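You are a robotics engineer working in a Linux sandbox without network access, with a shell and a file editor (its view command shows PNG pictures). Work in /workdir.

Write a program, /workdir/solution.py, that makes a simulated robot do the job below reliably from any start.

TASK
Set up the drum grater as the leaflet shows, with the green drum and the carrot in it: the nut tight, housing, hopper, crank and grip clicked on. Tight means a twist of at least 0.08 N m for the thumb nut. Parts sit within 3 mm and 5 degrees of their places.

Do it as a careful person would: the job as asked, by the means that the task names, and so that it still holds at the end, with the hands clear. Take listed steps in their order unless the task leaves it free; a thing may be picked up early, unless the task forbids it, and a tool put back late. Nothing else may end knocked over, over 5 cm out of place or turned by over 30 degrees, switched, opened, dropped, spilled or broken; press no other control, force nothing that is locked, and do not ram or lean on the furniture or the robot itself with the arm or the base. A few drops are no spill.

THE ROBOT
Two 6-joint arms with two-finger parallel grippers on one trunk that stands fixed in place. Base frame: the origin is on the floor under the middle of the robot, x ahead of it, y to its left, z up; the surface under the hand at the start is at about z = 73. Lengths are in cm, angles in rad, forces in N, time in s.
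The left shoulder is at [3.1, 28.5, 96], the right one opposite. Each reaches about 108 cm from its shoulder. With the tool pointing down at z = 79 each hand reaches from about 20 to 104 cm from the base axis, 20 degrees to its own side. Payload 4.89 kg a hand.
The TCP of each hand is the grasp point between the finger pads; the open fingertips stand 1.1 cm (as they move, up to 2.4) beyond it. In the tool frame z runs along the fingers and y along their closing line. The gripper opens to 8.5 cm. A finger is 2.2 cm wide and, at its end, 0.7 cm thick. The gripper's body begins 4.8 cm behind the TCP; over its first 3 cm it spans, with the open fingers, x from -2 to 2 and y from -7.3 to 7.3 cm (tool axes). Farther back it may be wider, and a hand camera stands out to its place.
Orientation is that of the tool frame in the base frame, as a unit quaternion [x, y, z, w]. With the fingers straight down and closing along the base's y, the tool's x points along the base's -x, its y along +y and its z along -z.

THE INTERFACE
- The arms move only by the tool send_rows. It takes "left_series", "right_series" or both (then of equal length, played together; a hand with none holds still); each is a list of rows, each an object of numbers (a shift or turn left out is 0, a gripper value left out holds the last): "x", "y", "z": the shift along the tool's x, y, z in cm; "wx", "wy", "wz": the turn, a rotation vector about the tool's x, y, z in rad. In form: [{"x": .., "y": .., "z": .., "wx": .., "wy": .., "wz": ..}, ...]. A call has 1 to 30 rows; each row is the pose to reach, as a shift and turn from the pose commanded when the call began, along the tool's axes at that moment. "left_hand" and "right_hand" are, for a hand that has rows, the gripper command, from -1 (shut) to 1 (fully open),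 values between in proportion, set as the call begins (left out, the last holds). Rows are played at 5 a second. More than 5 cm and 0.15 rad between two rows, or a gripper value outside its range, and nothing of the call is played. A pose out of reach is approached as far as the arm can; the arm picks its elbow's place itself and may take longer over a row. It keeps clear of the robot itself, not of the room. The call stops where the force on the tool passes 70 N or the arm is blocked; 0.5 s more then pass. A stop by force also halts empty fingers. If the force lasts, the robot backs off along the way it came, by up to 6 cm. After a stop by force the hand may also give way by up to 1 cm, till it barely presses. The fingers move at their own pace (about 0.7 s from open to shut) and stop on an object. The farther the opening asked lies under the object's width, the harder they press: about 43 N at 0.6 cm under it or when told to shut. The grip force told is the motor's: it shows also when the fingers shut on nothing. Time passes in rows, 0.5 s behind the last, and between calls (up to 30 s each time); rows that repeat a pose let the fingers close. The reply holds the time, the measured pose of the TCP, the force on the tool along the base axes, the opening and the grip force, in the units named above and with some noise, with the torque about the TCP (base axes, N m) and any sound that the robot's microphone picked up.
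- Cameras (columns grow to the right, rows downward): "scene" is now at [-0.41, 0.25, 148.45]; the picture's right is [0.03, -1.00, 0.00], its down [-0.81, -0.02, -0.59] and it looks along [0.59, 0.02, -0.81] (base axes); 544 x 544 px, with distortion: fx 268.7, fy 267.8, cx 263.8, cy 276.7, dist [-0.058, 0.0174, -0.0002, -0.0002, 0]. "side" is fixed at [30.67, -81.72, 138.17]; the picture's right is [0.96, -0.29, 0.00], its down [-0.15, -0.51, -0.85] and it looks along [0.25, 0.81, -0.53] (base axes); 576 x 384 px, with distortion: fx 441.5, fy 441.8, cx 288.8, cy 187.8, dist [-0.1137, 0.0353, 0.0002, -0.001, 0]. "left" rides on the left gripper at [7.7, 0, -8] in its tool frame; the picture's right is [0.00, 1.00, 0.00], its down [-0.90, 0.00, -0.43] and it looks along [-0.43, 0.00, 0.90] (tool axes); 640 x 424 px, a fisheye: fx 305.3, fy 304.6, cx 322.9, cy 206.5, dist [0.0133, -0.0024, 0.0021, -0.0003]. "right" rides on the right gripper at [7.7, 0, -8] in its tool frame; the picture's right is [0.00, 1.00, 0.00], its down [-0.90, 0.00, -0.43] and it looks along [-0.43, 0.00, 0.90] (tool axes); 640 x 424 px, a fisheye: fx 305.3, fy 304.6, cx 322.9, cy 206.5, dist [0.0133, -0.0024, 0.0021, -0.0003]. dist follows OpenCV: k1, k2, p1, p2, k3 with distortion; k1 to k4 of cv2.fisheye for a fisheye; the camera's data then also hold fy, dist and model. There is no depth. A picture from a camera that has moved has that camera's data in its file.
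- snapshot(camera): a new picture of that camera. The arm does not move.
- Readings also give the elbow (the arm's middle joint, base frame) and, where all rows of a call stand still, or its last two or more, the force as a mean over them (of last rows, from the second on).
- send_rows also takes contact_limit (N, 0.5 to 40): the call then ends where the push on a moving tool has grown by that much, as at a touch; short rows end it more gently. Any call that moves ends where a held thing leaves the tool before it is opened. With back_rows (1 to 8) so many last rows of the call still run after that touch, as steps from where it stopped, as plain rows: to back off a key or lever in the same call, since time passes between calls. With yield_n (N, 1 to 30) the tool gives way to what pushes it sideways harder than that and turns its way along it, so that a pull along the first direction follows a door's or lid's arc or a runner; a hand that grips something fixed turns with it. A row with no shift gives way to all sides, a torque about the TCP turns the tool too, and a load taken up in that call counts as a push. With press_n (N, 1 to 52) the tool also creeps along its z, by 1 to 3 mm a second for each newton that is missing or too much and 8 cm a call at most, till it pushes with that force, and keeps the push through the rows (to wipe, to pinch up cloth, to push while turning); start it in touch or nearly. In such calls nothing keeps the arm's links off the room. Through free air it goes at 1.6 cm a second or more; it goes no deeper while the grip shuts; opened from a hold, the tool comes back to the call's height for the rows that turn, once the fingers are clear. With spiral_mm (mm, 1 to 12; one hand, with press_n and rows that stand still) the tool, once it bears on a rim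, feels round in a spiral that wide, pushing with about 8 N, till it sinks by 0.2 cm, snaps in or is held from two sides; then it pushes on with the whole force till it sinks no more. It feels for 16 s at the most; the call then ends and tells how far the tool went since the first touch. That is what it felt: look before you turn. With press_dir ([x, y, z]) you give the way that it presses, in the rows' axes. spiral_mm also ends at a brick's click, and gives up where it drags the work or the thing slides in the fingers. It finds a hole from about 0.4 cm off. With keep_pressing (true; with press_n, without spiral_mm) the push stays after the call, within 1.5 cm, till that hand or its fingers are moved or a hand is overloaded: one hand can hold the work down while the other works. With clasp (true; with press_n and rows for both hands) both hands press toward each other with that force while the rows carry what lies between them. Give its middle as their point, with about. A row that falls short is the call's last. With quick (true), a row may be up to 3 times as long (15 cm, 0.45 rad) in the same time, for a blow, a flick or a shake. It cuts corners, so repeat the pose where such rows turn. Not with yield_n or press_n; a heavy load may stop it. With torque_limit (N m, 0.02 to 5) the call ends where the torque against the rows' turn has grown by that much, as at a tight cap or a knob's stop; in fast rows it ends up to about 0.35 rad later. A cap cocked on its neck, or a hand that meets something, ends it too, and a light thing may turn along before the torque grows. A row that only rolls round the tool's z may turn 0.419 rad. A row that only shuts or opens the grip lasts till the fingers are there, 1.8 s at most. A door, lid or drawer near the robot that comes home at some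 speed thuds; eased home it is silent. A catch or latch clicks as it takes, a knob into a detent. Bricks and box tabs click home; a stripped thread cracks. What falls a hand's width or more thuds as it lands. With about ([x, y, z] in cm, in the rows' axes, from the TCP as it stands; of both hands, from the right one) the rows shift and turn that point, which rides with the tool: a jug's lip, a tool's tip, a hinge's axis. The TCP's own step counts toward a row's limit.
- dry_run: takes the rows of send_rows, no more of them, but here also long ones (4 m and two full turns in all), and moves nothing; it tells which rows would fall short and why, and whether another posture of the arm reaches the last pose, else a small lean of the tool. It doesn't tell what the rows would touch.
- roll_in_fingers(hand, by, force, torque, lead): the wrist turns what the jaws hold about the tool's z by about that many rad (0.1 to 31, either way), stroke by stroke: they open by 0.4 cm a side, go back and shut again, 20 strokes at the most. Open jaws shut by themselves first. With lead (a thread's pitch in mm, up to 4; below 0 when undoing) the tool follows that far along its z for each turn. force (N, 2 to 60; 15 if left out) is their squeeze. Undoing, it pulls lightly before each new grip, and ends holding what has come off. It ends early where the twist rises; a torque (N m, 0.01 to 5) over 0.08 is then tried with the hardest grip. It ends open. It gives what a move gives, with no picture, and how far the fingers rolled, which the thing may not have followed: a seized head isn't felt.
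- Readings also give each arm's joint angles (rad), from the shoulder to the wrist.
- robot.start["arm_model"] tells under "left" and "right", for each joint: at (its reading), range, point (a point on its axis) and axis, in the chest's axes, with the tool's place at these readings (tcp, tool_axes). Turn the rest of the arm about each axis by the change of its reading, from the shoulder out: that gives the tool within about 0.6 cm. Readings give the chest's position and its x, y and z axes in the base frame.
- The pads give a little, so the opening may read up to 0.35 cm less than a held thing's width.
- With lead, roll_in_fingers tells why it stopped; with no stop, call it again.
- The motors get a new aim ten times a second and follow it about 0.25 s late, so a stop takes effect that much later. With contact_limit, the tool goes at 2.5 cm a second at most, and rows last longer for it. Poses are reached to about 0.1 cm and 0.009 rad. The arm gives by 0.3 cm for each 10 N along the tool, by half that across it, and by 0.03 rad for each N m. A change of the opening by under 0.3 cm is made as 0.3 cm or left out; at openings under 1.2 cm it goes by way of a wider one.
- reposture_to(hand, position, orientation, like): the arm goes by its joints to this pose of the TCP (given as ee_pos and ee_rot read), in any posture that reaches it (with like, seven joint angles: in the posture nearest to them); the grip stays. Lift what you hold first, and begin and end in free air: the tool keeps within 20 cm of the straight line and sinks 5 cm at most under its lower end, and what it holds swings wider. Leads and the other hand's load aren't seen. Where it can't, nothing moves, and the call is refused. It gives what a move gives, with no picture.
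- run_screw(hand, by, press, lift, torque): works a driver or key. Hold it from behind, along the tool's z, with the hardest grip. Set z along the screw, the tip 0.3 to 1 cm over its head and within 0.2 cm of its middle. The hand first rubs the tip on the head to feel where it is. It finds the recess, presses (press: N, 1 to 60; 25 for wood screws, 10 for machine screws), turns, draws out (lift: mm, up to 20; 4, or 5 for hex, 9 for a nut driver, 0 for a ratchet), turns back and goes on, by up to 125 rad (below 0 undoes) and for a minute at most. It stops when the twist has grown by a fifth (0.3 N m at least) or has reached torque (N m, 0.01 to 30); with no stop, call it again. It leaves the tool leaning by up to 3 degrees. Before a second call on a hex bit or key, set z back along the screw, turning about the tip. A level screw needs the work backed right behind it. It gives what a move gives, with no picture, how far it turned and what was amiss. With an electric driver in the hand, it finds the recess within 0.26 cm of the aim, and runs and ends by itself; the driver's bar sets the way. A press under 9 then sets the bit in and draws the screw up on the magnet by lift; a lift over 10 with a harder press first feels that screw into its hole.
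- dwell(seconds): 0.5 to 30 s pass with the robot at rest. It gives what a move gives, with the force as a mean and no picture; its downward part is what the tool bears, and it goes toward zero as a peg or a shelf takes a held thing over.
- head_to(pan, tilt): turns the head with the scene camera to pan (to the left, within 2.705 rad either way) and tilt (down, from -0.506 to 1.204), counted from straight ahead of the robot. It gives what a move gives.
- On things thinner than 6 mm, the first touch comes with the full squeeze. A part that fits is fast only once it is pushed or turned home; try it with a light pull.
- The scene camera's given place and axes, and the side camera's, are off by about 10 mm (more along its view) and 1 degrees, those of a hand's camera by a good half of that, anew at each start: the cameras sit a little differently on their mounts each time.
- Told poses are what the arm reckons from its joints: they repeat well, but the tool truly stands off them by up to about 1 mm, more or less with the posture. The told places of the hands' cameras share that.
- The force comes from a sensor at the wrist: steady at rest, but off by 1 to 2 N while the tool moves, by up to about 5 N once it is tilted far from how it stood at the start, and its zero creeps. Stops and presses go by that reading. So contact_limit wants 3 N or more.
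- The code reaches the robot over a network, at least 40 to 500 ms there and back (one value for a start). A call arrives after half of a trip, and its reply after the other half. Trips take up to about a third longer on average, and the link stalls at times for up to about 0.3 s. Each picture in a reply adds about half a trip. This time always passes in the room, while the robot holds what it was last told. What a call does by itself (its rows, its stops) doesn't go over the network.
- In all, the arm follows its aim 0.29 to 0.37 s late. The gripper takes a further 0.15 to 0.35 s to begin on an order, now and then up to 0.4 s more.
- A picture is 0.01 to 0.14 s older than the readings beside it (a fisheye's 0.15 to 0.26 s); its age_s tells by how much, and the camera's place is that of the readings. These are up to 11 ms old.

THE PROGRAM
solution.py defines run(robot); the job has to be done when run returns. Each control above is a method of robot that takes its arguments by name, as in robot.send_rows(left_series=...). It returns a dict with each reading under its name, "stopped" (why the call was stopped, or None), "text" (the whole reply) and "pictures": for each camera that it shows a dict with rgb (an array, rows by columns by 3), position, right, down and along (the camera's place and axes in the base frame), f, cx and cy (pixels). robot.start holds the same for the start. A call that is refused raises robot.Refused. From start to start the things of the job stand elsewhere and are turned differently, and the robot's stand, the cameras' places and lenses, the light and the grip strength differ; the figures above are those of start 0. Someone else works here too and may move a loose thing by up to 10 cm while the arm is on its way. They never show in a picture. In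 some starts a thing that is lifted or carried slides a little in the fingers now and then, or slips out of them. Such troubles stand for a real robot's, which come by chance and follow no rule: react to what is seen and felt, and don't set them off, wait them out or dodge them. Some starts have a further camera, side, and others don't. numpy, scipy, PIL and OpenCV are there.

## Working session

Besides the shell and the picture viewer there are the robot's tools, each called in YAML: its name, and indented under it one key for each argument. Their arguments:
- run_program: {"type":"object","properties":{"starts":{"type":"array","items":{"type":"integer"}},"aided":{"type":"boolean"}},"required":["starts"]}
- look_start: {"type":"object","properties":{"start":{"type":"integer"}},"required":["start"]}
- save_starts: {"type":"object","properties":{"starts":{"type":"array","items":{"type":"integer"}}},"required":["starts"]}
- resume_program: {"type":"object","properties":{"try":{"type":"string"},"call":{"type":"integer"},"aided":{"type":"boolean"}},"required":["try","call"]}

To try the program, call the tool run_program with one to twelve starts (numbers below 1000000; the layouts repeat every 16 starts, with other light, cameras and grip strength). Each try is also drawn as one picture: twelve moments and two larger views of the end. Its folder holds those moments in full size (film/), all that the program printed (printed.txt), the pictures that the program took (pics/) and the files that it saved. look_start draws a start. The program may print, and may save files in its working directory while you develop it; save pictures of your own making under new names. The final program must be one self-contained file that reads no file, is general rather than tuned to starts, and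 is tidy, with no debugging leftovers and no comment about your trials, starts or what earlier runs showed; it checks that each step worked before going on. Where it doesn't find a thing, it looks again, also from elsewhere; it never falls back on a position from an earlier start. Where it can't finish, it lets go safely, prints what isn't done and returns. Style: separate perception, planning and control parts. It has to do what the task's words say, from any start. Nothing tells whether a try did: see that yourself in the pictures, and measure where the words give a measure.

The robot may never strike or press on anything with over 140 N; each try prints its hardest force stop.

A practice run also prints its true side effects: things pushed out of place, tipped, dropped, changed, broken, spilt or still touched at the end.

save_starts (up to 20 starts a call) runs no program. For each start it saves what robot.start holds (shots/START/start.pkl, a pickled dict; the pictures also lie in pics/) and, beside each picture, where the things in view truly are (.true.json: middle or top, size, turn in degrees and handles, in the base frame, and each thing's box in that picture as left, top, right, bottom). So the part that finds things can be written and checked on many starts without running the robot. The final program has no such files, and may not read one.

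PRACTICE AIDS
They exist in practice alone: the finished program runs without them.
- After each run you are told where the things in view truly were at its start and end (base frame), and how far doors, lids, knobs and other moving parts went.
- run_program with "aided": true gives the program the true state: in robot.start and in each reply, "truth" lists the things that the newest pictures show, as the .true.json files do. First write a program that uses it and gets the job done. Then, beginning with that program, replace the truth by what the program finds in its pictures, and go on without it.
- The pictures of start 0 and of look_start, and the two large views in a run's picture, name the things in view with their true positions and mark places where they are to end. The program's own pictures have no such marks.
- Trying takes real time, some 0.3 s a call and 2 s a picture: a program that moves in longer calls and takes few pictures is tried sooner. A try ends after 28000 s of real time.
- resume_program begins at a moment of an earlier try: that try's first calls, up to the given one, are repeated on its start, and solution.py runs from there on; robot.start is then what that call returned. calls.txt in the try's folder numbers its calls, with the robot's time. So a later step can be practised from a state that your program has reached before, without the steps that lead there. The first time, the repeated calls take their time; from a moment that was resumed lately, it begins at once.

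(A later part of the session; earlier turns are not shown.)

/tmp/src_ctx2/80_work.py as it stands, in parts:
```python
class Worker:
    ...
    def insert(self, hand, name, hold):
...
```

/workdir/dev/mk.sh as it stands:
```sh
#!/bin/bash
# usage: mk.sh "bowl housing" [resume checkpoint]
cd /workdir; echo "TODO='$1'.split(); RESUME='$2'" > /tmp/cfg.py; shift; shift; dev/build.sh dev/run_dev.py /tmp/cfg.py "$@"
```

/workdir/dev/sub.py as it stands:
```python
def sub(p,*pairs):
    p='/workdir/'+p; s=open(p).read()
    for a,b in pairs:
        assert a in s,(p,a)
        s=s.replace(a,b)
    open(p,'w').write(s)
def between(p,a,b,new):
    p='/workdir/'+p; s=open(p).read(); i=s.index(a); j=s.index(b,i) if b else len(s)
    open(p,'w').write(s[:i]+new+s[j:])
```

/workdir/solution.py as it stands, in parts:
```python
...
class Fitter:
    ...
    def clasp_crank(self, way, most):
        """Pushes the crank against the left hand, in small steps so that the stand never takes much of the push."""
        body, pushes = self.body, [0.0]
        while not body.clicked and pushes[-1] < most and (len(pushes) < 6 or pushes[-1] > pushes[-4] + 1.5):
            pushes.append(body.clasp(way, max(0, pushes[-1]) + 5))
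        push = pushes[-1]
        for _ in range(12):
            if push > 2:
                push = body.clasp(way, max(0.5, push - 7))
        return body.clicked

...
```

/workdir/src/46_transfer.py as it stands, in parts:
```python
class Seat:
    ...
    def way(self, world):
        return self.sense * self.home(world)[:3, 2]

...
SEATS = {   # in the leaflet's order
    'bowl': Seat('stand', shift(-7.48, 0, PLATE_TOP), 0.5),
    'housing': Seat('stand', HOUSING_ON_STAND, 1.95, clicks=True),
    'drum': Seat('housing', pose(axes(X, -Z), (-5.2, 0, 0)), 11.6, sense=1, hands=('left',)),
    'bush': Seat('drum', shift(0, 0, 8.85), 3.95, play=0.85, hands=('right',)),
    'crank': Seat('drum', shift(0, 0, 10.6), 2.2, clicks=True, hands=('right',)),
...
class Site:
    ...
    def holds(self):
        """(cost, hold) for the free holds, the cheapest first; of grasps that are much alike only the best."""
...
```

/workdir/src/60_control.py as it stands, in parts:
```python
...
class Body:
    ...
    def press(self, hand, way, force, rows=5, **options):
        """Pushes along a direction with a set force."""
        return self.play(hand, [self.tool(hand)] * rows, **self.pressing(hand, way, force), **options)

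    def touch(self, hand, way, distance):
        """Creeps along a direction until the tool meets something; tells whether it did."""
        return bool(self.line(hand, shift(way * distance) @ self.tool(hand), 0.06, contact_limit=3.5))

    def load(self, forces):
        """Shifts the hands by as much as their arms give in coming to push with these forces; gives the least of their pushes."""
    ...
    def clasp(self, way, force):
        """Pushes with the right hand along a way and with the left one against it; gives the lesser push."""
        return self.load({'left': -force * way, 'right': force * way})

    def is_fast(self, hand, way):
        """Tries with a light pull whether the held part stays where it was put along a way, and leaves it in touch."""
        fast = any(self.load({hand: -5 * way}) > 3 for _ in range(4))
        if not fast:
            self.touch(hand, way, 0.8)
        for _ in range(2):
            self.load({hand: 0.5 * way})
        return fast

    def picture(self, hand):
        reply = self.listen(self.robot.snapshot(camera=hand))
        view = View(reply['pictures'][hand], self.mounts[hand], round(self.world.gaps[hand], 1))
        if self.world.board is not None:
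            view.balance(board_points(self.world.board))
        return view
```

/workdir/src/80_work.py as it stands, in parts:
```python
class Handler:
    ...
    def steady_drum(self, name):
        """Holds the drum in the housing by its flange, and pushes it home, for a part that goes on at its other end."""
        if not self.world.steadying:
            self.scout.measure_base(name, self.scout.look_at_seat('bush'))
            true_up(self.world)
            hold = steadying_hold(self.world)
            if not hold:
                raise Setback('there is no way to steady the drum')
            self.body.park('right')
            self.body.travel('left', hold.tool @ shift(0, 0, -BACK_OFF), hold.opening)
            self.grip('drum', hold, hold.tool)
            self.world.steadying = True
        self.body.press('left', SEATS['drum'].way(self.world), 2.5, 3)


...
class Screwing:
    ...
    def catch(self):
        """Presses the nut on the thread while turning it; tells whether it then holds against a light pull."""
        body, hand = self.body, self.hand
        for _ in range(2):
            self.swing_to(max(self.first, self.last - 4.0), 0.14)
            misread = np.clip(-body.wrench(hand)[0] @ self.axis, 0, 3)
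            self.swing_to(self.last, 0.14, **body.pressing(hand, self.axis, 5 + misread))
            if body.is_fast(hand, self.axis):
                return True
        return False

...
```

```bash
cd /workdir; ls runs/025_start31 | head -100 | tr '\n' ' '; ls runs/025_start31/pics | sed -n 50,64p; cat dev/run_dev.py | head -150; cat dev/lib.py dev/sv.py
```

```text
calls.txt ck_bowl.pkl ck_bush.pkl ck_carrot.pkl ck_crank.pkl ck_drum.pkl ck_end.pkl ck_grip.pkl ck_hopper.pkl ck_housing.pkl ck_nut.pkl ck_pusher.pkl film film.png log.txt ov0.png ov1.png ov2.png ov3.png pics printed.txt raw.pkl solution.py 062_right.png
065_right.json
065_right.png
075_left.json
075_left.png
078_left.json
078_left.png
082_right.json
082_right.png
084_right.json
084_right.png
087_right.json
087_right.png
093_right.json
093_right.png


# ---- development harness
import pickle,time,os,sys,traceback
from PIL import Image
np.set_printoptions(precision=3,suppress=True,linewidth=200)
LOG=open('log.txt','w'); _print=print; IMS=[]
def print(*a):
    LOG.write(' '.join(f'{x:.3f}' if isinstance(x,float) else str(x) for x in a)+'\n'); LOG.flush()
def overlay(view,items,sz=240,pad=20):
    tr=[Trace(s,T,view,3,b) for s,T,b in items]
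    px=np.concatenate([t.pixels for t in tr])
    if len(px)==0: return np.zeros((sz,sz,3),np.uint8)
    centre=(px.min(0)+px.max(0))/2; half=(px.max(0)-px.min(0)).max()/2+pad
    k=sz/(2*half); M=np.array([[k,0,sz/2-k*centre[0]],[0,k,sz/2-k*centre[1]]])
    im=cv2.warpAffine(view.rgb,M,(sz,sz),flags=cv2.INTER_CUBIC)
    for t in tr:
        g,f=t.match(1.0)
        for p,q in zip(t.pixels@M[:,:2].T+M[:,2],f):
            cv2.circle(im,(int(p[0]*16),int(p[1]*16)),14,(0,255,0) if q>.25 else (0,90,255),-1,cv2.LINE_AA,4)
    return im[::-1,::-1].copy()
class Proxy:
    def __init__(s,robot): s.r=robot; s.n=0; s.start=robot.start; s.Refused=robot.Refused; s.raw=[]
    def __getattr__(s,k):
        f=getattr(s.r,k)
        def call(**kw):
            if time.time()-T0>CAP: raise TimeoutError('cap')
            r=f(**kw); s.n+=1
            if k=='snapshot':
                s.raw.append((s.n,kw['camera'],r['pictures'][kw['camera']],W.gaps.get(kw['camera']))); print(f'  #{s.n} pic',kw['camera']); r.get('heard') and print('  # heard in snapshot',r['heard']); return r
            h='right' if ('right_series' in kw or kw.get('hand')=='right') else 'left'
            opts={a:(np.round(b,2) if not isinstance(b,(str,bool)) else b) for a,b in kw.items() if 'series' not in a}
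            R=W.stand[:3,:3] if 'stand' in W.poses else np.eye(3)
            rows=len(kw.get(h+'_series',[]))
            known={'t','stopped','text','pictures','chest position','chest axes','head pan, tilt','truth'}
            extra={a:b for a,b in r.items() if a not in known and not a.startswith(('left','right','stopped'))}
            print(f'  #{s.n} t{r["t"]:.0f} {k if k!="send_rows" else ""} {h[0]}{rows}',' '.join(f'{a}={b}' for a,b in opts.items()),'F',np.round(np.array(r[h+'_force'])@R,1),'M',np.round(np.array(r[h+'_wrist_torque'])@R,2),'gap',r[h+'_finger_gap'],'P',carry(inverse(W.board),np.array(r[h+'_ee_pos'])).round(2) if (len(opts) or rows==4) and 'stand' in W.poses else '',('LF %s %s LP %s'%(np.round(np.array(r['left_force'])@R,1),np.round(np.array(r['left_wrist_torque'])@R,2),carry(inverse(W.board),np.array(r['left_ee_pos'])).round(2))) if W.steadying and (len(opts) or 'left_series' in kw and h=='right') else '',(r['stopped'] or '').replace('the force on the tool changed by as much as was asked','TOUCH').split('; the commanded')[0],extra or '')
            if os.path.exists('/workdir/dev/TEXT') and ('spiral_mm' in opts or k!='send_rows'): print('     ',[l for l in r['text'].split('\n') if not l.startswith(('left','right','chest','head','t:'))])
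            return r
        return call
def hook(cls,name,after):
    f=getattr(cls,name)
    def g(self,*a,**k):
        before={n:W.where(n) for n in list(W.poses)+[h[0] for h in W.held.values() if h]}
        r=f(self,*a,**k); after(r,before,*a,**k); return r
    setattr(cls,name,g)
def show(label,name,views,before,q=None,pic=True):
    T=W.where(name); B=nearest_twin(name,before[name],T) if name in before else T; R=W.stand[:3,:3]
    d=offset(B,T,SHAPES[name].centre); bl=in_the_way(W.blockers(name),views,T[:3,3],SHAPES[name].radius+3)
    print(f' {label} {name} im{len(IMS)} q','%.2f'%(quality(SHAPES[name],T,views,bl) if q is None else q),'moved',(d[:3]@R).round(2),(d[3:]@R/DEG).round(1),'at',carry(inverse(W.board),T[:3,3]).round(2))
    for v in views if pic else []:
        im=overlay(v,[(SHAPES[name],T,bl)]); cv2.putText(im,f'{len(IMS)} {label} {name}',(3,14),0,.5,(255,255,0),1,cv2.LINE_AA); IMS.append(im)
hook(Scout,'examine',lambda r,b,hand,name:show('examine',name,r,b))
hook(Scout,'confirm',lambda r,b,name,views:show('confirm',name,views[-1:],b))
hook(Scout,'follow_held',lambda r,b,hand,views:show('held' if r else 'SLID',W.held[hand][0],views,b))
_fs=Scout.fit_slid
def fs(self,hand,views):
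    r=_fs(self,hand,views); CUR['views']=views; u=self.fit_unslid(hand,views); d=offset(self.gripped[hand],inverse(W.tools[hand])@r[1],carry(inverse(self.gripped[hand]),Z*1.5))
    print(' fit_slid',len(views),'views unslid %.2f slid %.2f'%(u[0],r[0]),'by',d[:3].round(2),(d[3:]/DEG).round(0),'gap',W.gaps[hand]); return r
Scout.fit_slid=fs
hook(Scout,'find_held',lambda r,b,hand:show('FOUND' if r else 'NOTFOUND',W.held[hand][0],CUR['views'],b))
hook(Scout,'measure_fitted',lambda r,b,name,views,sh,tu,*a:show('fitted' if sh!=0.3 else 'seated',name,views[-1:] if sh!=0.3 else views,b,r,pic=sh==0.3 or name==CUR.get('base')))
hook(Scout,'measure_stand',lambda r,b,views:show('stand','stand',views[-1:],b,r,pic=CUR.get('base')=='stand'))
hook(Scout,'seated',lambda r,b,name,views:print(' SEATED',name,r,np.round(SEATS[name].miss(W,W.poses[name])*np.array([1,1,1/DEG]),2) if name in W.poses else 'lost'))
hook(Fitter,'advance',lambda r,b,hand,name,beyond:print(' advanced',name,'short',JOB.fitter.short_of(name)))
hook(Fitter,'slide_in',lambda r,b,hand,name:print(' slid in',name,r,'short',JOB.fitter.short_of(name)))
hook(Fitter,'push_harder',lambda r,b,hand,name,most:print(' CLICK',name,r,'grip force',JOB.body.reading['left_grasp_force'],JOB.body.reading['right_grasp_force']))
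hook(Fitter,'press_home',lambda r,b,name:print(' PRESSED HOME',name,r))
hook(Fitter,'squeeze_grip',lambda r,b:print(' SQUEEZED',r))
hook(Fitter,'screw_on',lambda r,b,hold,begun:print(' SCREWED',r,'short',JOB.fitter.short_of('nut')))
hook(Handler,'hand_over',lambda r,b,giver:print(' HANDED OVER by',giver,r))
hook(Scout,'hunt',lambda r,b,name:print(' HUNTED',name,carry(inverse(W.board),W.poses[name][:3,3]),W.poses[name][2,:3]))
hook(Scout,'review',lambda r,b,name,views:r and print(' REVIEW moved'))
hook(Handler,'pick',lambda r,b,name,hold,views:print(' picked',name,hold.hand,'tilt',hold.grasp.tilt,'w',hold.grasp.width,'open',hold.opening))
CUR={}; CAP=5000
def finish(proxy,body):
    pickle.dump(dict(raw=proxy.raw,mounts={h:m.error for h,m in body.mounts.items()}),open('raw.pkl','wb'))
    for k in range(0,len(IMS),40):
        ims=IMS[k:k+40]; S=np.zeros((240*-(-len(ims)//8),1920,3),np.uint8)
        for i,m in enumerate(ims): S[i//8*240:i//8*240+240,i%8*240:i%8*240+240]=m
        Image.fromarray(S).save(f'ov{k//40}.png')
def world_state(w): return dict(w.__dict__,arms={h:a.__dict__ for h,a in w.arms.items()})
def checkpoint(tag,proxy,body):
    print(f'== {tag} after call {proxy.n} real {time.time()-T0:.0f} cpu {time.process_time():.0f}')
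    pickle.dump(dict(world=world_state(W),mounts={h:m.error for h,m in body.mounts.items()},n=proxy.n),open(f'ck_{tag}.pkl','wb'))
def restore(path,proxy):
    D=pickle.load(open(path,'rb')); w=World.__new__(World); w.__dict__.update(D['world']); arms={}
    for h,d in w.arms.items(): arms[h]=Arm.__new__(Arm); arms[h].__dict__.update(d)
    w.arms=arms; w.__dict__.setdefault('balked',[])
    if 'board' not in w.__dict__:
        w.board=w.stand; w.level=w.board[2,3]; w.fitted=['stand','bowl','housing','drum']; w.poses['drum']=w.where('drum'); w.held['left']=None; w.steadying=True
    job=Job(proxy,w); proxy.n=D['n']
    for h in HANDS: job.body.mounts[h].error=D['mounts'][h]
    return job
_step=Job.step
def step(self,name):
    CUR['base']=SEATS[name].base; checkpoint(name,self.body.robot,self.body); _step(self,name)
Job.step=step
_init=Job.__init__
def init(self,robot,world=None):
    global W,JOB
    _init(self,robot,world); W=self.world; JOB=self
Job.__init__=init
_run=run
def run(robot):
    global T0
    proxy=Proxy(robot); T0=time.time()
    try:
        if not TODO: _run(proxy)
        else:
            job=restore(RESUME,proxy) if RESUME else Job(proxy)
            if not RESUME: job.prepare()
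            for name in TODO: job.step(name)
        checkpoint('end',proxy,JOB.body)
    except Exception:
        print(traceback.format_exc()); _print(traceback.format_exc()[-400:])
    finally:
        finish(proxy,JOB.body); _print('real',round(time.time()-T0),'cpu',round(time.process_time()))
import glob,pickle,sys,json,time,os
for _f in sorted(glob.glob('/workdir/src/[0-9]*.py')):
    if _f.split('/')[-1][:2]<=os.environ.get('UPTO','99'): exec(compile(open(_f).read(),_f,'exec'))
from PIL import Image
np.set_printoptions(precision=3,suppress=True,linewidth=200)
def overlay(view,items,sz=380,pad=12,centre=None,half=None):
    tr=[Trace(s,T,view,3) for s,T in items]
    px=np.concatenate([t.pixels for t in tr])
    if centre is None:
        if len(px)==0: return np.zeros((sz,sz,3),np.uint8)
        centre=(px.min(0)+px.max(0))/2; half=(px.max(0)-px.min(0)).max()/2+pad
    k=sz/(2*half)
    M=np.array([[k,0,sz/2-k*centre[0]],[0,k,sz/2-k*centre[1]]])
    im=cv2.warpAffine(view.rgb,M,(sz,sz),flags=cv2.INTER_CUBIC)
    for t in tr:
        g,f=t.match(1.0)
        for p,q in zip(t.pixels@M[:,:2].T+M[:,2],f):
            cv2.circle(im,(int(p[0]*16),int(p[1]*16)),18,(0,255,0) if q>.25 else (0,90,255),-1,cv2.LINE_AA,4)
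    return im[::-1,::-1].copy()
def sheet(ims,path,cols=5):
    h,w=ims[0].shape[:2]; rows=-(-len(ims)//cols)
    W=np.zeros((rows*h,cols*w,3),np.uint8)
    for i,m in enumerate(ims): W[i//cols*h:i//cols*h+h,i%cols*w:i%cols*w+w]=m
    Image.fromarray(W).save(path)
exec(open('/workdir/dev/lib.py').read())
def truth(s):
    T={}
    for f in glob.glob(f'/workdir/shots/{s%16}/pics/*.true.json'):
        for t in json.load(open(f))['things']: T[t['name']]=t
    return T
NAMES={'bowl':'catch bowl','drum':'green grating drum','spare drum':'yellow grating drum','bush':'white bush','carrot':'carrot piece','pusher':'wooden pusher','housing':'grater housing','crank':'grater crank','nut':'thumb nut','grip':'black crank grip','hopper':'grater hopper','stand':'grater stand','leaflet':'grater leaflet','pot':'stock pot'}
def load(s):
    f=glob.glob(f'/workdir/runs/00[56]_start{s}/survey.pkl')[0]
    D=pickle.load(open(f,'rb'))
    mounts={h:Mount() for h in HANDS}
    views=[View(p,mounts[h],round(g,1)) for h,p,g in D['raw']]
    for v,(h,_,_) in zip(views,D['raw']): v.hand=h
    return D,mounts,views
def loadcal(s):
    D,mounts,views=load(s)
    T,err=pickle.load(open(f'/workdir/dev/cal{s}.pkl','rb'))
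    for h in mounts: mounts[h].error=err[h]
    for v in views: v.balance(board_points(T))
    w=World(D['start']); w.board=w.poses['stand']=T; w.level=T[2,3]
    for h in HANDS: w.joints[h]=np.array(D['start'][h+'_joint angles'])[[0,1,3,4,5,6]]; w.gaps[h]=8.5
    return w,mounts,views
def loadrun(run,ck='end'):
    R=pickle.load(open(f'/workdir/runs/{run}/raw.pkl','rb')); D=pickle.load(open(f'/workdir/runs/{run}/ck_{ck}.pkl','rb'))
    w=World.__new__(World); w.__dict__.update(D['world']); arms={}
    for h,d in w.arms.items(): arms[h]=Arm.__new__(Arm); arms[h].__dict__.update(d)
    for a in arms.values(): a.high[4]=2.5
    w.__dict__.setdefault('balked',[]); w.arms=arms; mounts={h:Mount() for h in HANDS}
    for h in HANDS: mounts[h].error=R['mounts'][h]
    V={}
    for n,h,p,g in R['raw']:
        V[n]=View(p,mounts[h],round(g,1)); V[n].balance(board_points(w.stand))
    return w,V
def rel(A,B):
    D=inverse(A)@B; return D[:3,3], (rotation_vector(D)/DEG).round(1)
```

View /workdir/runs/025_start31/ov1.png

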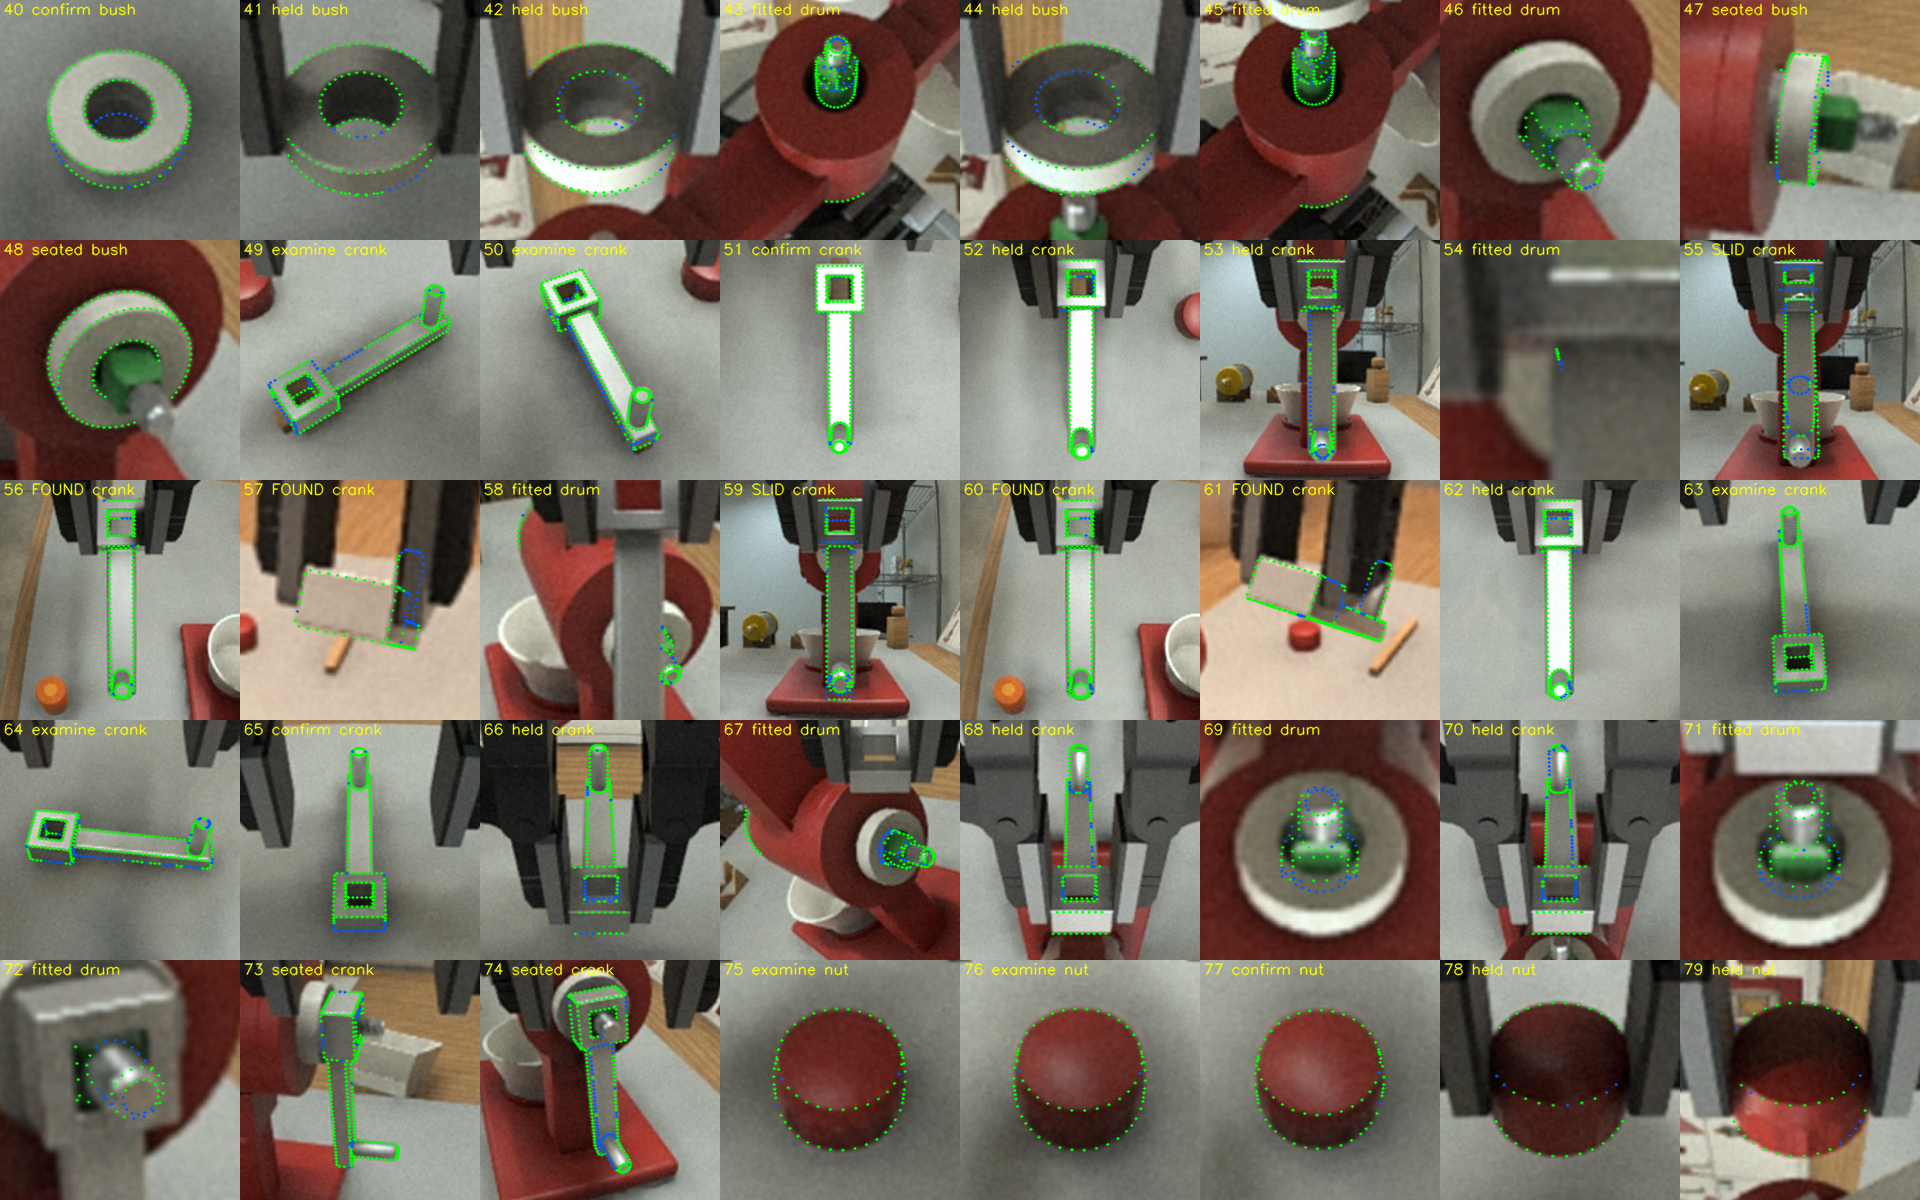

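```bash
cd /workdir; cat dev/sub.py; python - <<'E'
import sys; sys.path.insert(0,'dev')
from sub import *
between('src/60_control.py','    def is_fast(self, hand, way):','    def picture(self, hand):','''    def lean(self, hand, way):
        """Steps along a way until the hand just bears on something."""
        any(self.load({hand: 3 * way}) > 1.5 for _ in range(10))

    def holds_together(self, way):
        """Tries with a light pull whether what the right hand has put on along a way is fast on what the left one holds."""
        pull = 0.0
        for _ in range(8):
            pull = self.clasp(-way, max(0, pull) + 2.5)
            if pull > 3:
                break
        for _ in range(2):
            self.clasp(way, 0.5)
        return pull > 3

''')
sub('src/80_work.py',
 ("self.body.press('left', SEATS['drum'].way(self.world), 2.5, 3)","self.body.lean('left', SEATS['drum'].way(self.world))"),
 ("""            if body.is_fast(hand, self.axis):
                return True
""","""            if body.holds_together(self.axis):
                return True
            body.lean('left', -self.axis)
            body.touch(hand, self.axis, 1.0)
"""))
E
sed -n 150,190p src/60_control.py; grep -n "'nut'" src/46_transfer.py
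```

```text
def sub(p,*pairs):
    p='/workdir/'+p; s=open(p).read()
    for a,b in pairs:
        assert a in s,(p,a)
        s=s.replace(a,b)
    open(p,'w').write(s)
def between(p,a,b,new):
    p='/workdir/'+p; s=open(p).read(); i=s.index(a); j=s.index(b,i) if b else len(s)
    open(p,'w').write(s[:i]+new+s[j:])
        """Creeps along a direction until the tool meets something; tells whether it did."""
        return bool(self.line(hand, shift(way * distance) @ self.tool(hand), 0.06, contact_limit=3.5))

    def load(self, forces):
        """Shifts the hands by as much as their arms give in coming to push with these forces; gives the least of their pushes."""
        series = {}
        for hand, force in forces.items():
            missing, along = force + self.wrench(hand)[0], self.tool(hand)[:3, 2]
            step = GIVE / 2 * (missing + along * (missing @ along))
            series[hand] = [shift(share * step) @ self.tool(hand) for share in (0.5, 1, 1, 1)]
        self.play_together(series)
        return min(-self.wrench(hand)[0] @ unit(force) for hand, force in forces.items())

    def clasp(self, way, force):
        """Pushes with the right hand along a way and with the left one against it; gives the lesser push."""
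        return self.load({'left': -force * way, 'right': force * way})

    def lean(self, hand, way):
        """Steps along a way until the hand just bears on something."""
        any(self.load({hand: 3 * way}) > 1.5 for _ in range(10))

    def holds_together(self, way):
        """Tries with a light pull whether what the right hand has put on along a way is fast on what the left one holds."""
        pull = 0.0
        for _ in range(8):
            pull = self.clasp(-way, max(0, pull) + 2.5)
            if pull > 3:
                break
        for _ in range(2):
            self.clasp(way, 0.5)
        return pull > 3

    def picture(self, hand):
        reply = self.listen(self.robot.snapshot(camera=hand))
        view = View(reply['pictures'][hand], self.mounts[hand], round(self.world.gaps[hand], 1))
        if self.world.board is not None:
            view.balance(board_points(self.world.board))
        return view
46:    'nut': Seat('drum', shift(0, 0, 11.8), 1.0, hands=('right',)),
147:    if name == 'nut':   # the farther the hand can turn it, the better
227:SAFE_RESTS = {'bowl': 1, 'housing': 4, 'drum': 1, 'bush': 2, 'crank': 1, 'nut': 2}
```

```bash
cd /workdir; cat src/46_transfer.py
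```

```text
class Seat:
    """The place of a part: on which other part, where on it, and how it goes there.

    The part moves along its own z axis, in the given sense, and overlaps its base over the last 'lead' cm.
    It may have to click in, or be let go some cm above its place."""

    def __init__(self, base, at, lead, sense=-1, clicks=False, drop=0.0, play=0.35, hands=HANDS):
        self.base, self.at, self.lead, self.sense = base, at, lead, sense
        self.clicks, self.drop, self.play, self.hands = clicks, drop, play, hands
        self.backed = base in ('drum', 'crank')   # the left hand has to steady the drum for it

    def home(self, world):
        base = world.where(self.base)
        if self.base == 'drum':
            base = nearest_twin('drum', base, SEATS['drum'].home(world))
        return base @ self.at

    def release(self, world):
        """The pose at which the fingers let the part go."""
        return self.home(world) @ shift(0, 0, self.drop)

    def way(self, world):
        return self.sense * self.home(world)[:3, 2]

    def miss(self, world, T):
        """How far a pose is from home: short of it along the way, to the side, and in tilt."""
        local = inverse(self.home(world)) @ T
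        return -self.sense * local[2, 3], np.hypot(*local[:2, 3]), angle_between(local[:3, 2], Z)

    def begun(self, world, T):
        """Whether a part at this pose is at least partly in its seat."""
        if self.base not in world.fitted:
            return False
        short, aside, tilt = self.miss(world, T)
        return -0.8 < short < self.lead + self.drop and aside < 0.7 and tilt < 15 * DEG


SEATS = {   # in the leaflet's order
    'bowl': Seat('stand', shift(-7.48, 0, PLATE_TOP), 0.5),
    'housing': Seat('stand', HOUSING_ON_STAND, 1.95, clicks=True),
    'drum': Seat('housing', pose(axes(X, -Z), (-5.2, 0, 0)), 11.6, sense=1, hands=('left',)),
    'bush': Seat('drum', shift(0, 0, 8.85), 3.95, play=0.85, hands=('right',)),
    'crank': Seat('drum', shift(0, 0, 10.6), 2.2, clicks=True, hands=('right',)),
    'nut': Seat('drum', shift(0, 0, 11.8), 1.0, hands=('right',)),
    'grip': Seat('crank', shift(6.4, 0, 0.75), 2.05, clicks=True, hands=('right',)),
    'hopper': Seat('housing', shift(0, 0, 7.04), 1.2, clicks=True),
    'carrot': Seat('housing', shift(0, 0, 2.6), 2.7, drop=5.4, play=0.7),
    'pusher': Seat('housing', shift(0, 0, 6.18), 4.45, play=0.7),
}
BACK_OFF = 5.0    # how far the open hand stands back before and after a hold
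STANDOFF = 2.0    # how far a part stands before its base when it is lined up


def seated_pose(world, name):
    """The pose of a part exactly in its seat, turned there as it is now as far as the seat allows."""
    home, T = SEATS[name].home(world), world.poses[name]
    return home @ turn(Z * roll_to(home, T)) if name in ('drum', 'crank') else nearest_twin(name, home, T)


def true_up(world):
    """Takes the fitted parts to lie exactly in their seats, so that plans do not hang on errors of measurement."""
    for name in world.fitted[1:]:
        world.move(name, seated_pose(world, name))


class Hold:
    """A grasp at one place: the tool's pose there, how wide the fingers may open, and the way that leads the part there."""

    def __init__(self, hand, grasp, tool, opening, part, way=-Z):
        self.hand, self.grasp, self.tool, self.opening, self.part, self.way = hand, grasp, tool, opening, part, way

    def moved_with(self, name, T):
        """The tool's pose for the same hold on the part at a slightly different pose."""
        return nearest_twin(name, T, self.part) @ inverse(self.part) @ self.tool


class Site:
    """All holds of one hand on a part at one pose, by grasp and by twin, with their costs.

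    A hold's clearance is checked only when a plan asks for that hold."""

    def __init__(self, space, name, T, way=-Z, travel=4.0, grasps=None, slacks=(2.2, 1.4, 0.9), upright=0.7):
        self.space, self.T, self.way, self.travel, self.slacks = space, T, way, travel, slacks
        self.grasps = grasps or grasps_of(name)
        self.tools = T @ twins(name) @ np.array([g.tool for g in self.grasps])[:, None]
        q = space.arm.solve(self.tools)
        cost = strain(q) + 0.04 * np.abs(q - space.world.joints[space.hand]).sum(axis=1)
        self.cost = cost.reshape(self.tools.shape[:2]) + upright * (1 + self.tools[..., 2, 2])
        for tools, grasp, cost in zip(self.tools, self.grasps, self.cost):
            lowest = (tools[:, 2, :3] @ gripper_corners(round(grasp.width, 1)).T).min(axis=1) + tools[:, 2, 3]
            cost[np.isnan(cost) | (tools[:, 2, 2] > 0.12) | (lowest < space.world.level - BOARD_THICK)] = np.inf
        for hand, tool in space.world.balked:
            near = np.linalg.norm(self.tools[..., :3, 3] - tool[:3, 3], axis=2) < BACK_OFF + 2
            self.cost += 1.5 * (hand == space.hand) * near * (np.sum(self.tools[..., :3, :3] * tool[:3, :3], axis=(2, 3)) > 2.85)
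        self.openings = np.full(self.cost.shape, np.nan)

    def check(self, g):
        """Checks the cheapest hold with a grasp; tells whether that had been done before."""
        if np.isnan(self.openings[g]).all():
            self.cost[g, self.space.fingers_blocked(self.tools[g], self.grasps[g].width)] = np.inf
        k = self.cost[g].argmin()
        if not np.isnan(self.openings[g, k]):
            return True
        if np.isinf(self.cost[g, k]):
            return False
        grasp, G = self.grasps[g], self.tools[g, k]
        drawn = [shift(-self.way * d) @ G for d in np.linspace(0, self.travel, 2 + int(self.travel / 3))]
        closed = self.space.along([drawn], grasp.width)[0][0]
        options = [(np.inf, 0.0)]
        for slack in self.slacks if closed > 0.05 else ():
            room = self.space.along([[G @ shift(0, 0, -d) for d in (0, BACK_OFF / 2, BACK_OFF)]], grasp.opening(slack))[0][0]
            if room > 0.05:
                options.append((0.4 * (self.slacks[0] - slack) + tightness(min(room, closed)), grasp.opening(slack)))
            if room >= min(0.6, closed):
                break
        extra, self.openings[g, k] = min(options)
        self.cost[g, k] += extra
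        return False

    def hold(self, g):
        k = self.cost[g].argmin()
        return Hold(self.space.hand, self.grasps[g], self.tools[g, k], self.openings[g, k], self.T, self.way)

    def holds(self):
        """(cost, hold) for the free holds, the cheapest first; of grasps that are much alike only the best."""
        extra = np.array([grasp.cost for grasp in self.grasps])
        while np.isfinite((self.cost.min(axis=1) + extra).min()):
            g = (self.cost.min(axis=1) + extra).argmin()
            if self.check(g):
                yield self.cost[g].min() + extra[g], self.hold(g)
                extra[[self.grasps[g].resembles(grasp) for grasp in self.grasps]] = np.inf

    def best(self):
        """The cheapest free hold, or None."""
        return next(self.holds(), (np.inf, None))[1]


def seat_site(space, name, grasps=None, at=None):
    """The holds that bring a part into its seat, or that take it at a pose in which it is there already."""
    seat, world = SEATS[name], space.world
    T, travel = (seat.release(world), seat.lead + STANDOFF) if at is None else (at, 0.0)
    site = Site(space, name, T, seat.way(world), travel, grasps, (1.6, 1.0, 0.5), 0.2)
    drawn_back = strain(space.arm.solve(shift(-site.way * (travel + 1.5)) @ site.tools))
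    site.cost += np.nan_to_num(drawn_back, nan=3.0).reshape(site.cost.shape) / 2
    if name == 'nut':   # the farther the hand can turn it, the better
        reach = np.isfinite(site.cost).mean(axis=1)
        site.cost += (np.array([2.0 * (g.tilt > 5) for g in site.grasps]) + 0.8 / (reach + 0.01) - 0.8)[:, None]
    if name == 'crank':   # it clicks on only under a push through its hub
        site.cost[[g.width < 1.5 for g in site.grasps]] = np.inf
    return site


def steadying_hold(world):
    """The left hand's hold on the drum in the housing."""
    world = copy.copy(world)
    world.held, world.joints = dict.fromkeys(HANDS), {hand: world.arms[hand].solve(PARKED[hand])[0] for hand in HANDS}
    return seat_site(Space(world, 'left', ['drum']), 'drum', at=SEATS['drum'].home(world)).best()


def seat_space(world, hand, name):
    """The room that a hand has at a part's seat, where the other one has made way or steadies the drum."""
    hold = SEATS[name].backed and not world.steadying and steadying_hold(world)
    if hold:
        world = world.posed(hold)
        world.steadying = True
    return Space(world, hand, [name], making_way=True)


def push_hold(world, name):
    """The best of pushes_on for a part in its seat, as a hold."""
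    without, slacks = (['crank', 'grip'], (2.0, 1.5)) if name == 'grip' else ([name], (0.0,))
    options = []
    for hand in HANDS:
        if not world.busy(hand):
            space = Space(world, hand, without, making_way=True)
            site = Site(space, name, seated_pose(world, name), travel=0.0, grasps=pushes_on(name), slacks=slacks, upright=0.2)
            site.cost[site.tools[..., 2, 0] < -0.1] += 1.0   # better with the camera on top
            options += itertools.islice(site.holds(), 1)
    return min(options, key=lambda option: option[0], default=(np.inf, None))[1]


def resting_poses(world, name, ups=None):
    """(cost, pose) for ways to set a part down, at the roomiest place on each third of the board."""
    shape, poses = SHAPES[name], []
    ups = ups or RESTS[name][:SAFE_RESTS.get(name, 3)]
    tree = cKDTree(np.concatenate([carry(T, thing.skin)[:, :2] for thing, T in world.things([name])]))
    spots = board_points(world.board)
    room = np.minimum(np.minimum(tree.query(spots[:, :2])[0], 1 - world.off_board(spots)), 10)
    merit = room - 0.05 * np.hypot(spots[:, 0] - 55, spots[:, 1])
    spots = [spots[third[merit[third].argmax()]] for third in np.array_split(np.arange(len(spots)), 3)]
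    for spot, (rank, up) in itertools.product(spots, enumerate(ups)):
        level = turn(swing(up, Z) if up[2] > -0.999 else X * np.pi)
        for a in np.arange(0, 2 * np.pi / (shape.folds if abs(up[2]) > 0.999 else 1), np.pi / 4):
            R = (turn(Z * a) @ level)[:3, :3]
            rise = -((shape.corners - shape.centre) @ R[2]).min()
            T = pose(R, spot + Z * rise - R @ shape.centre)
            outline = carry(T, shape.corners)
            if tree.query(outline[:, :2])[0].min() > 1.5 and world.off_board(outline).max() < -0.5:
                poses.append((0.6 * min(rank, 2), T))
    return poses


def resting_hold(space, name, grasp):
    """The best hold for setting down a part that is held with a grasp, if need be just as it hangs, or None."""
    level = [T for _, T in sorted(resting_poses(space.world, name), key=lambda rest: rest[0])]
    hanging = [shift(0, 0, 0.8) @ T for _, T in resting_poses(space.world, name, [-grasp.tool[:3, 2]])]
    for T in level + hanging:
        hold = Site(space, name, T, grasps=[grasp]).best()
        if hold:
            return hold
    return None


def free_turn(space, tool, axis, centre, opening):
    """How far back and how far on the open hand can turn about an axis, as two angles."""
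    ends = []
    for sense in (-1, 1):
        angles = sense * np.arange(0, 5.6, 0.1)
        q = space.arm.solve([turn(axis * a, centre) @ tool for a in angles])
        fine = (np.abs(np.diff(q, axis=0)).max(axis=1) < 0.35) & (space.clearance(q[1:], opening) > 0.02) & (q[1:, 2] > 0.3)
        ends.append(angles[np.append(fine, False).argmin()])
    return max(ends[0], ends[1] - 5.6), ends[1]


SAFE_RESTS = {'bowl': 1, 'housing': 4, 'drum': 1, 'bush': 2, 'crank': 1, 'nut': 2}
SET_DOWN_COST, HANDOVER_COST = 3.0, 4.0
FACING = {'left': -65 * DEG, 'right': 65 * DEG}   # the headings with which the hands face each other


def showing_poses(world, hand):
    """Tool poses in which a hand holds a part out to the other one, over the free front of the board."""
    spot = carry(world.board, np.array([-4.0, -14.0, 24.0]))
    return [pose(axes(slanted(FACING[hand], slant * DEG), X), spot) @ turn(Z * roll * DEG)
            for slant, roll in itertools.product((45, 75, 10), (0, 90, 180, 270))]


def plan_handover(world, name, giver, grasp):
    """How the other hand can take a part over for its seat: (cost, the giver's hold, the taker's hold), or None."""
    taker, opening = other(giver), grasp.opening(1.0)
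    afterwards = copy.copy(world)
    afterwards.held, afterwards.steadying = dict.fromkeys(HANDS), False
    seating = seat_site(seat_space(afterwards, taker, name), name)
    wanted = [Grasp(hold.grasp.tool, hold.grasp.width, hold.grasp.tilt, cost) for cost, hold in itertools.islice(seating.holds(), 6)]
    options = []
    for tool in showing_poses(world, giver):
        effort = strain(world.arms[giver].solve(tool))[0]
        if not wanted or not effort < 1.0:
            continue
        show = Hold(giver, grasp, tool, opening, tool @ inverse(grasp.tool))
        site = Site(Space(world.posed(show), taker, [name]), name, show.part, travel=0.0, grasps=wanted, slacks=(1.6, 1.0), upright=0.2)
        site.cost[site.tools[..., :3, 2] @ tool[:3, 2] > 0.35] = np.inf
        cost, take = next(site.holds(), (np.inf, None))
        if take:
            away = [[tool @ shift(0, 0, -d) for d in (0, BACK_OFF / 2, BACK_OFF)]]
            room = Space(world.posed(take), giver, [name]).along(away, opening)[0][0]
            if room > 0.2:
                options.append((cost + effort + tightness(room), show, take))
    return min(options, key=lambda option: option[0], default=None)


class Routes:
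    """The ways in which a part can get from where it lies to its seat: directly, by setting it down, or from hand to hand.

    A place is (cost of stopping there, {hand: site}). Costs start as hopeful guesses and are checked as routes use them."""

    def __init__(self, world, name):
        self.world, self.name = world, name
        self.spaces = {hand: Space(world, hand, [name], making_way=True) for hand in HANDS if not world.busy(hand)}
        self.grasp_costs = np.array([g.cost for g in grasps_of(name)])
        self.places = [self.place(0, world.poses[name], -lifting_way(world, name)),
                       (0, {hand: seat_site(seat_space(world, hand, name), name) for hand in SEATS[name].hands})]
        self.givers = [other(hand) for hand in SEATS[name].hands if other(hand) in self.spaces]
        self.handovers, self.handed_from = {}, {}

    def place(self, stop, T, way=-Z):
        return stop, {hand: Site(space, self.name, T, way) for hand, space in self.spaces.items()}

    def add_stops(self):
        self.places += [self.place(SET_DOWN_COST + extra, T) for extra, T in resting_poses(self.world, self.name)]

    def handover(self, giver, grasp):
        if (giver, grasp) not in self.handovers:
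            self.handovers[giver, grasp] = plan_handover(self.world, self.name, giver, grasp) if len(self.handovers) < 16 else None
        return self.handovers[giver, grasp]

    def check_handover(self, i):
        """Finds the hold by which to take the part from a place in order to hand it over."""
        options = [(np.inf, None)]
        for giver in self.givers:
            for cost, hold in itertools.islice(self.places[i][1][giver].holds(), 5):
                if self.handover(giver, hold.grasp):
                    options.append((cost + HANDOVER_COST + self.handover(giver, hold.grasp)[0], hold))
                    break
        self.handed_from[i] = min(options, key=lambda option: option[0])

    def cheapest(self):
        """The cheapest route's cost and its first move: the hold to take the part by, and where to leave it.

        That is a hold to set it down by, 'seat' or 'other hand'."""
        while True:
            costs = np.array([[sites[hand].cost.min(axis=1) if hand in sites else self.grasp_costs + np.inf for hand in HANDS]
                              for _, sites in self.places])
            takes = costs + self.grasp_costs
            moves = takes.reshape(len(costs), 1, -1) + costs.reshape(len(costs), -1)
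            lengths = moves.min(axis=2) + [stop for stop, _ in self.places]
            handed = takes[:, [hand in self.givers for hand in HANDS]].min(axis=(1, 2), initial=np.inf) + HANDOVER_COST + 1
            for i, (cost, _) in self.handed_from.items():
                handed[i] = cost
            by_hand = handed < lengths[:, 1]
            lengths[by_hand, 1] = handed[by_hand]
            totals, before = dijkstra(np.where(np.isfinite(lengths), lengths + 1e-6, 0), indices=0, return_predecessors=True)
            if not np.isfinite(totals[1]):
                return np.inf, None, None
            checked, to = True, 1
            while to:
                i = before[to]
                if to == 1 and by_hand[i]:
                    if i not in self.handed_from:
                        checked = False
                        self.check_handover(i)
                    move = self.handed_from[i][1], 'other hand'
                else:
                    hand, g = divmod(moves[i, to].argmin(), len(self.grasp_costs))
                    take, leave = (self.places[k][1][HANDS[hand]] for k in (i, to))
                    checked = all([take.check(g), leave.check(g), checked])
                    move = take.hold(g), 'seat' if to == 1 else leave.hold(g)
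                to = i
            if checked:
                return totals[1], *move


def plan_transfer(world, name):
    """The cost of bringing a loose part to its seat, the hold to take it by, and where to leave it."""
    routes = Routes(world, name)
    plan = routes.cheapest()
    if plan[0] > SET_DOWN_COST + 2 and any(site.best() for site in routes.places[0][1].values()):
        routes.add_stops()
        plan = routes.cheapest()
    return plan
```

```bash
cd /workdir; python - <<'E'
import sys; sys.path.insert(0,'dev')
from sub import *
sub('src/60_control.py',("""        any(self.load({hand: 3 * way}) > 1.5 for _ in range(10))
""","""        for _ in range(12):
            if self.load({hand: 3.2 * way}) > 1.8:
                return
"""))
E
dev/mk.sh ""; python -c "import ast;ast.parse(open('solution.py').read())"
```

```text
(no output)
```

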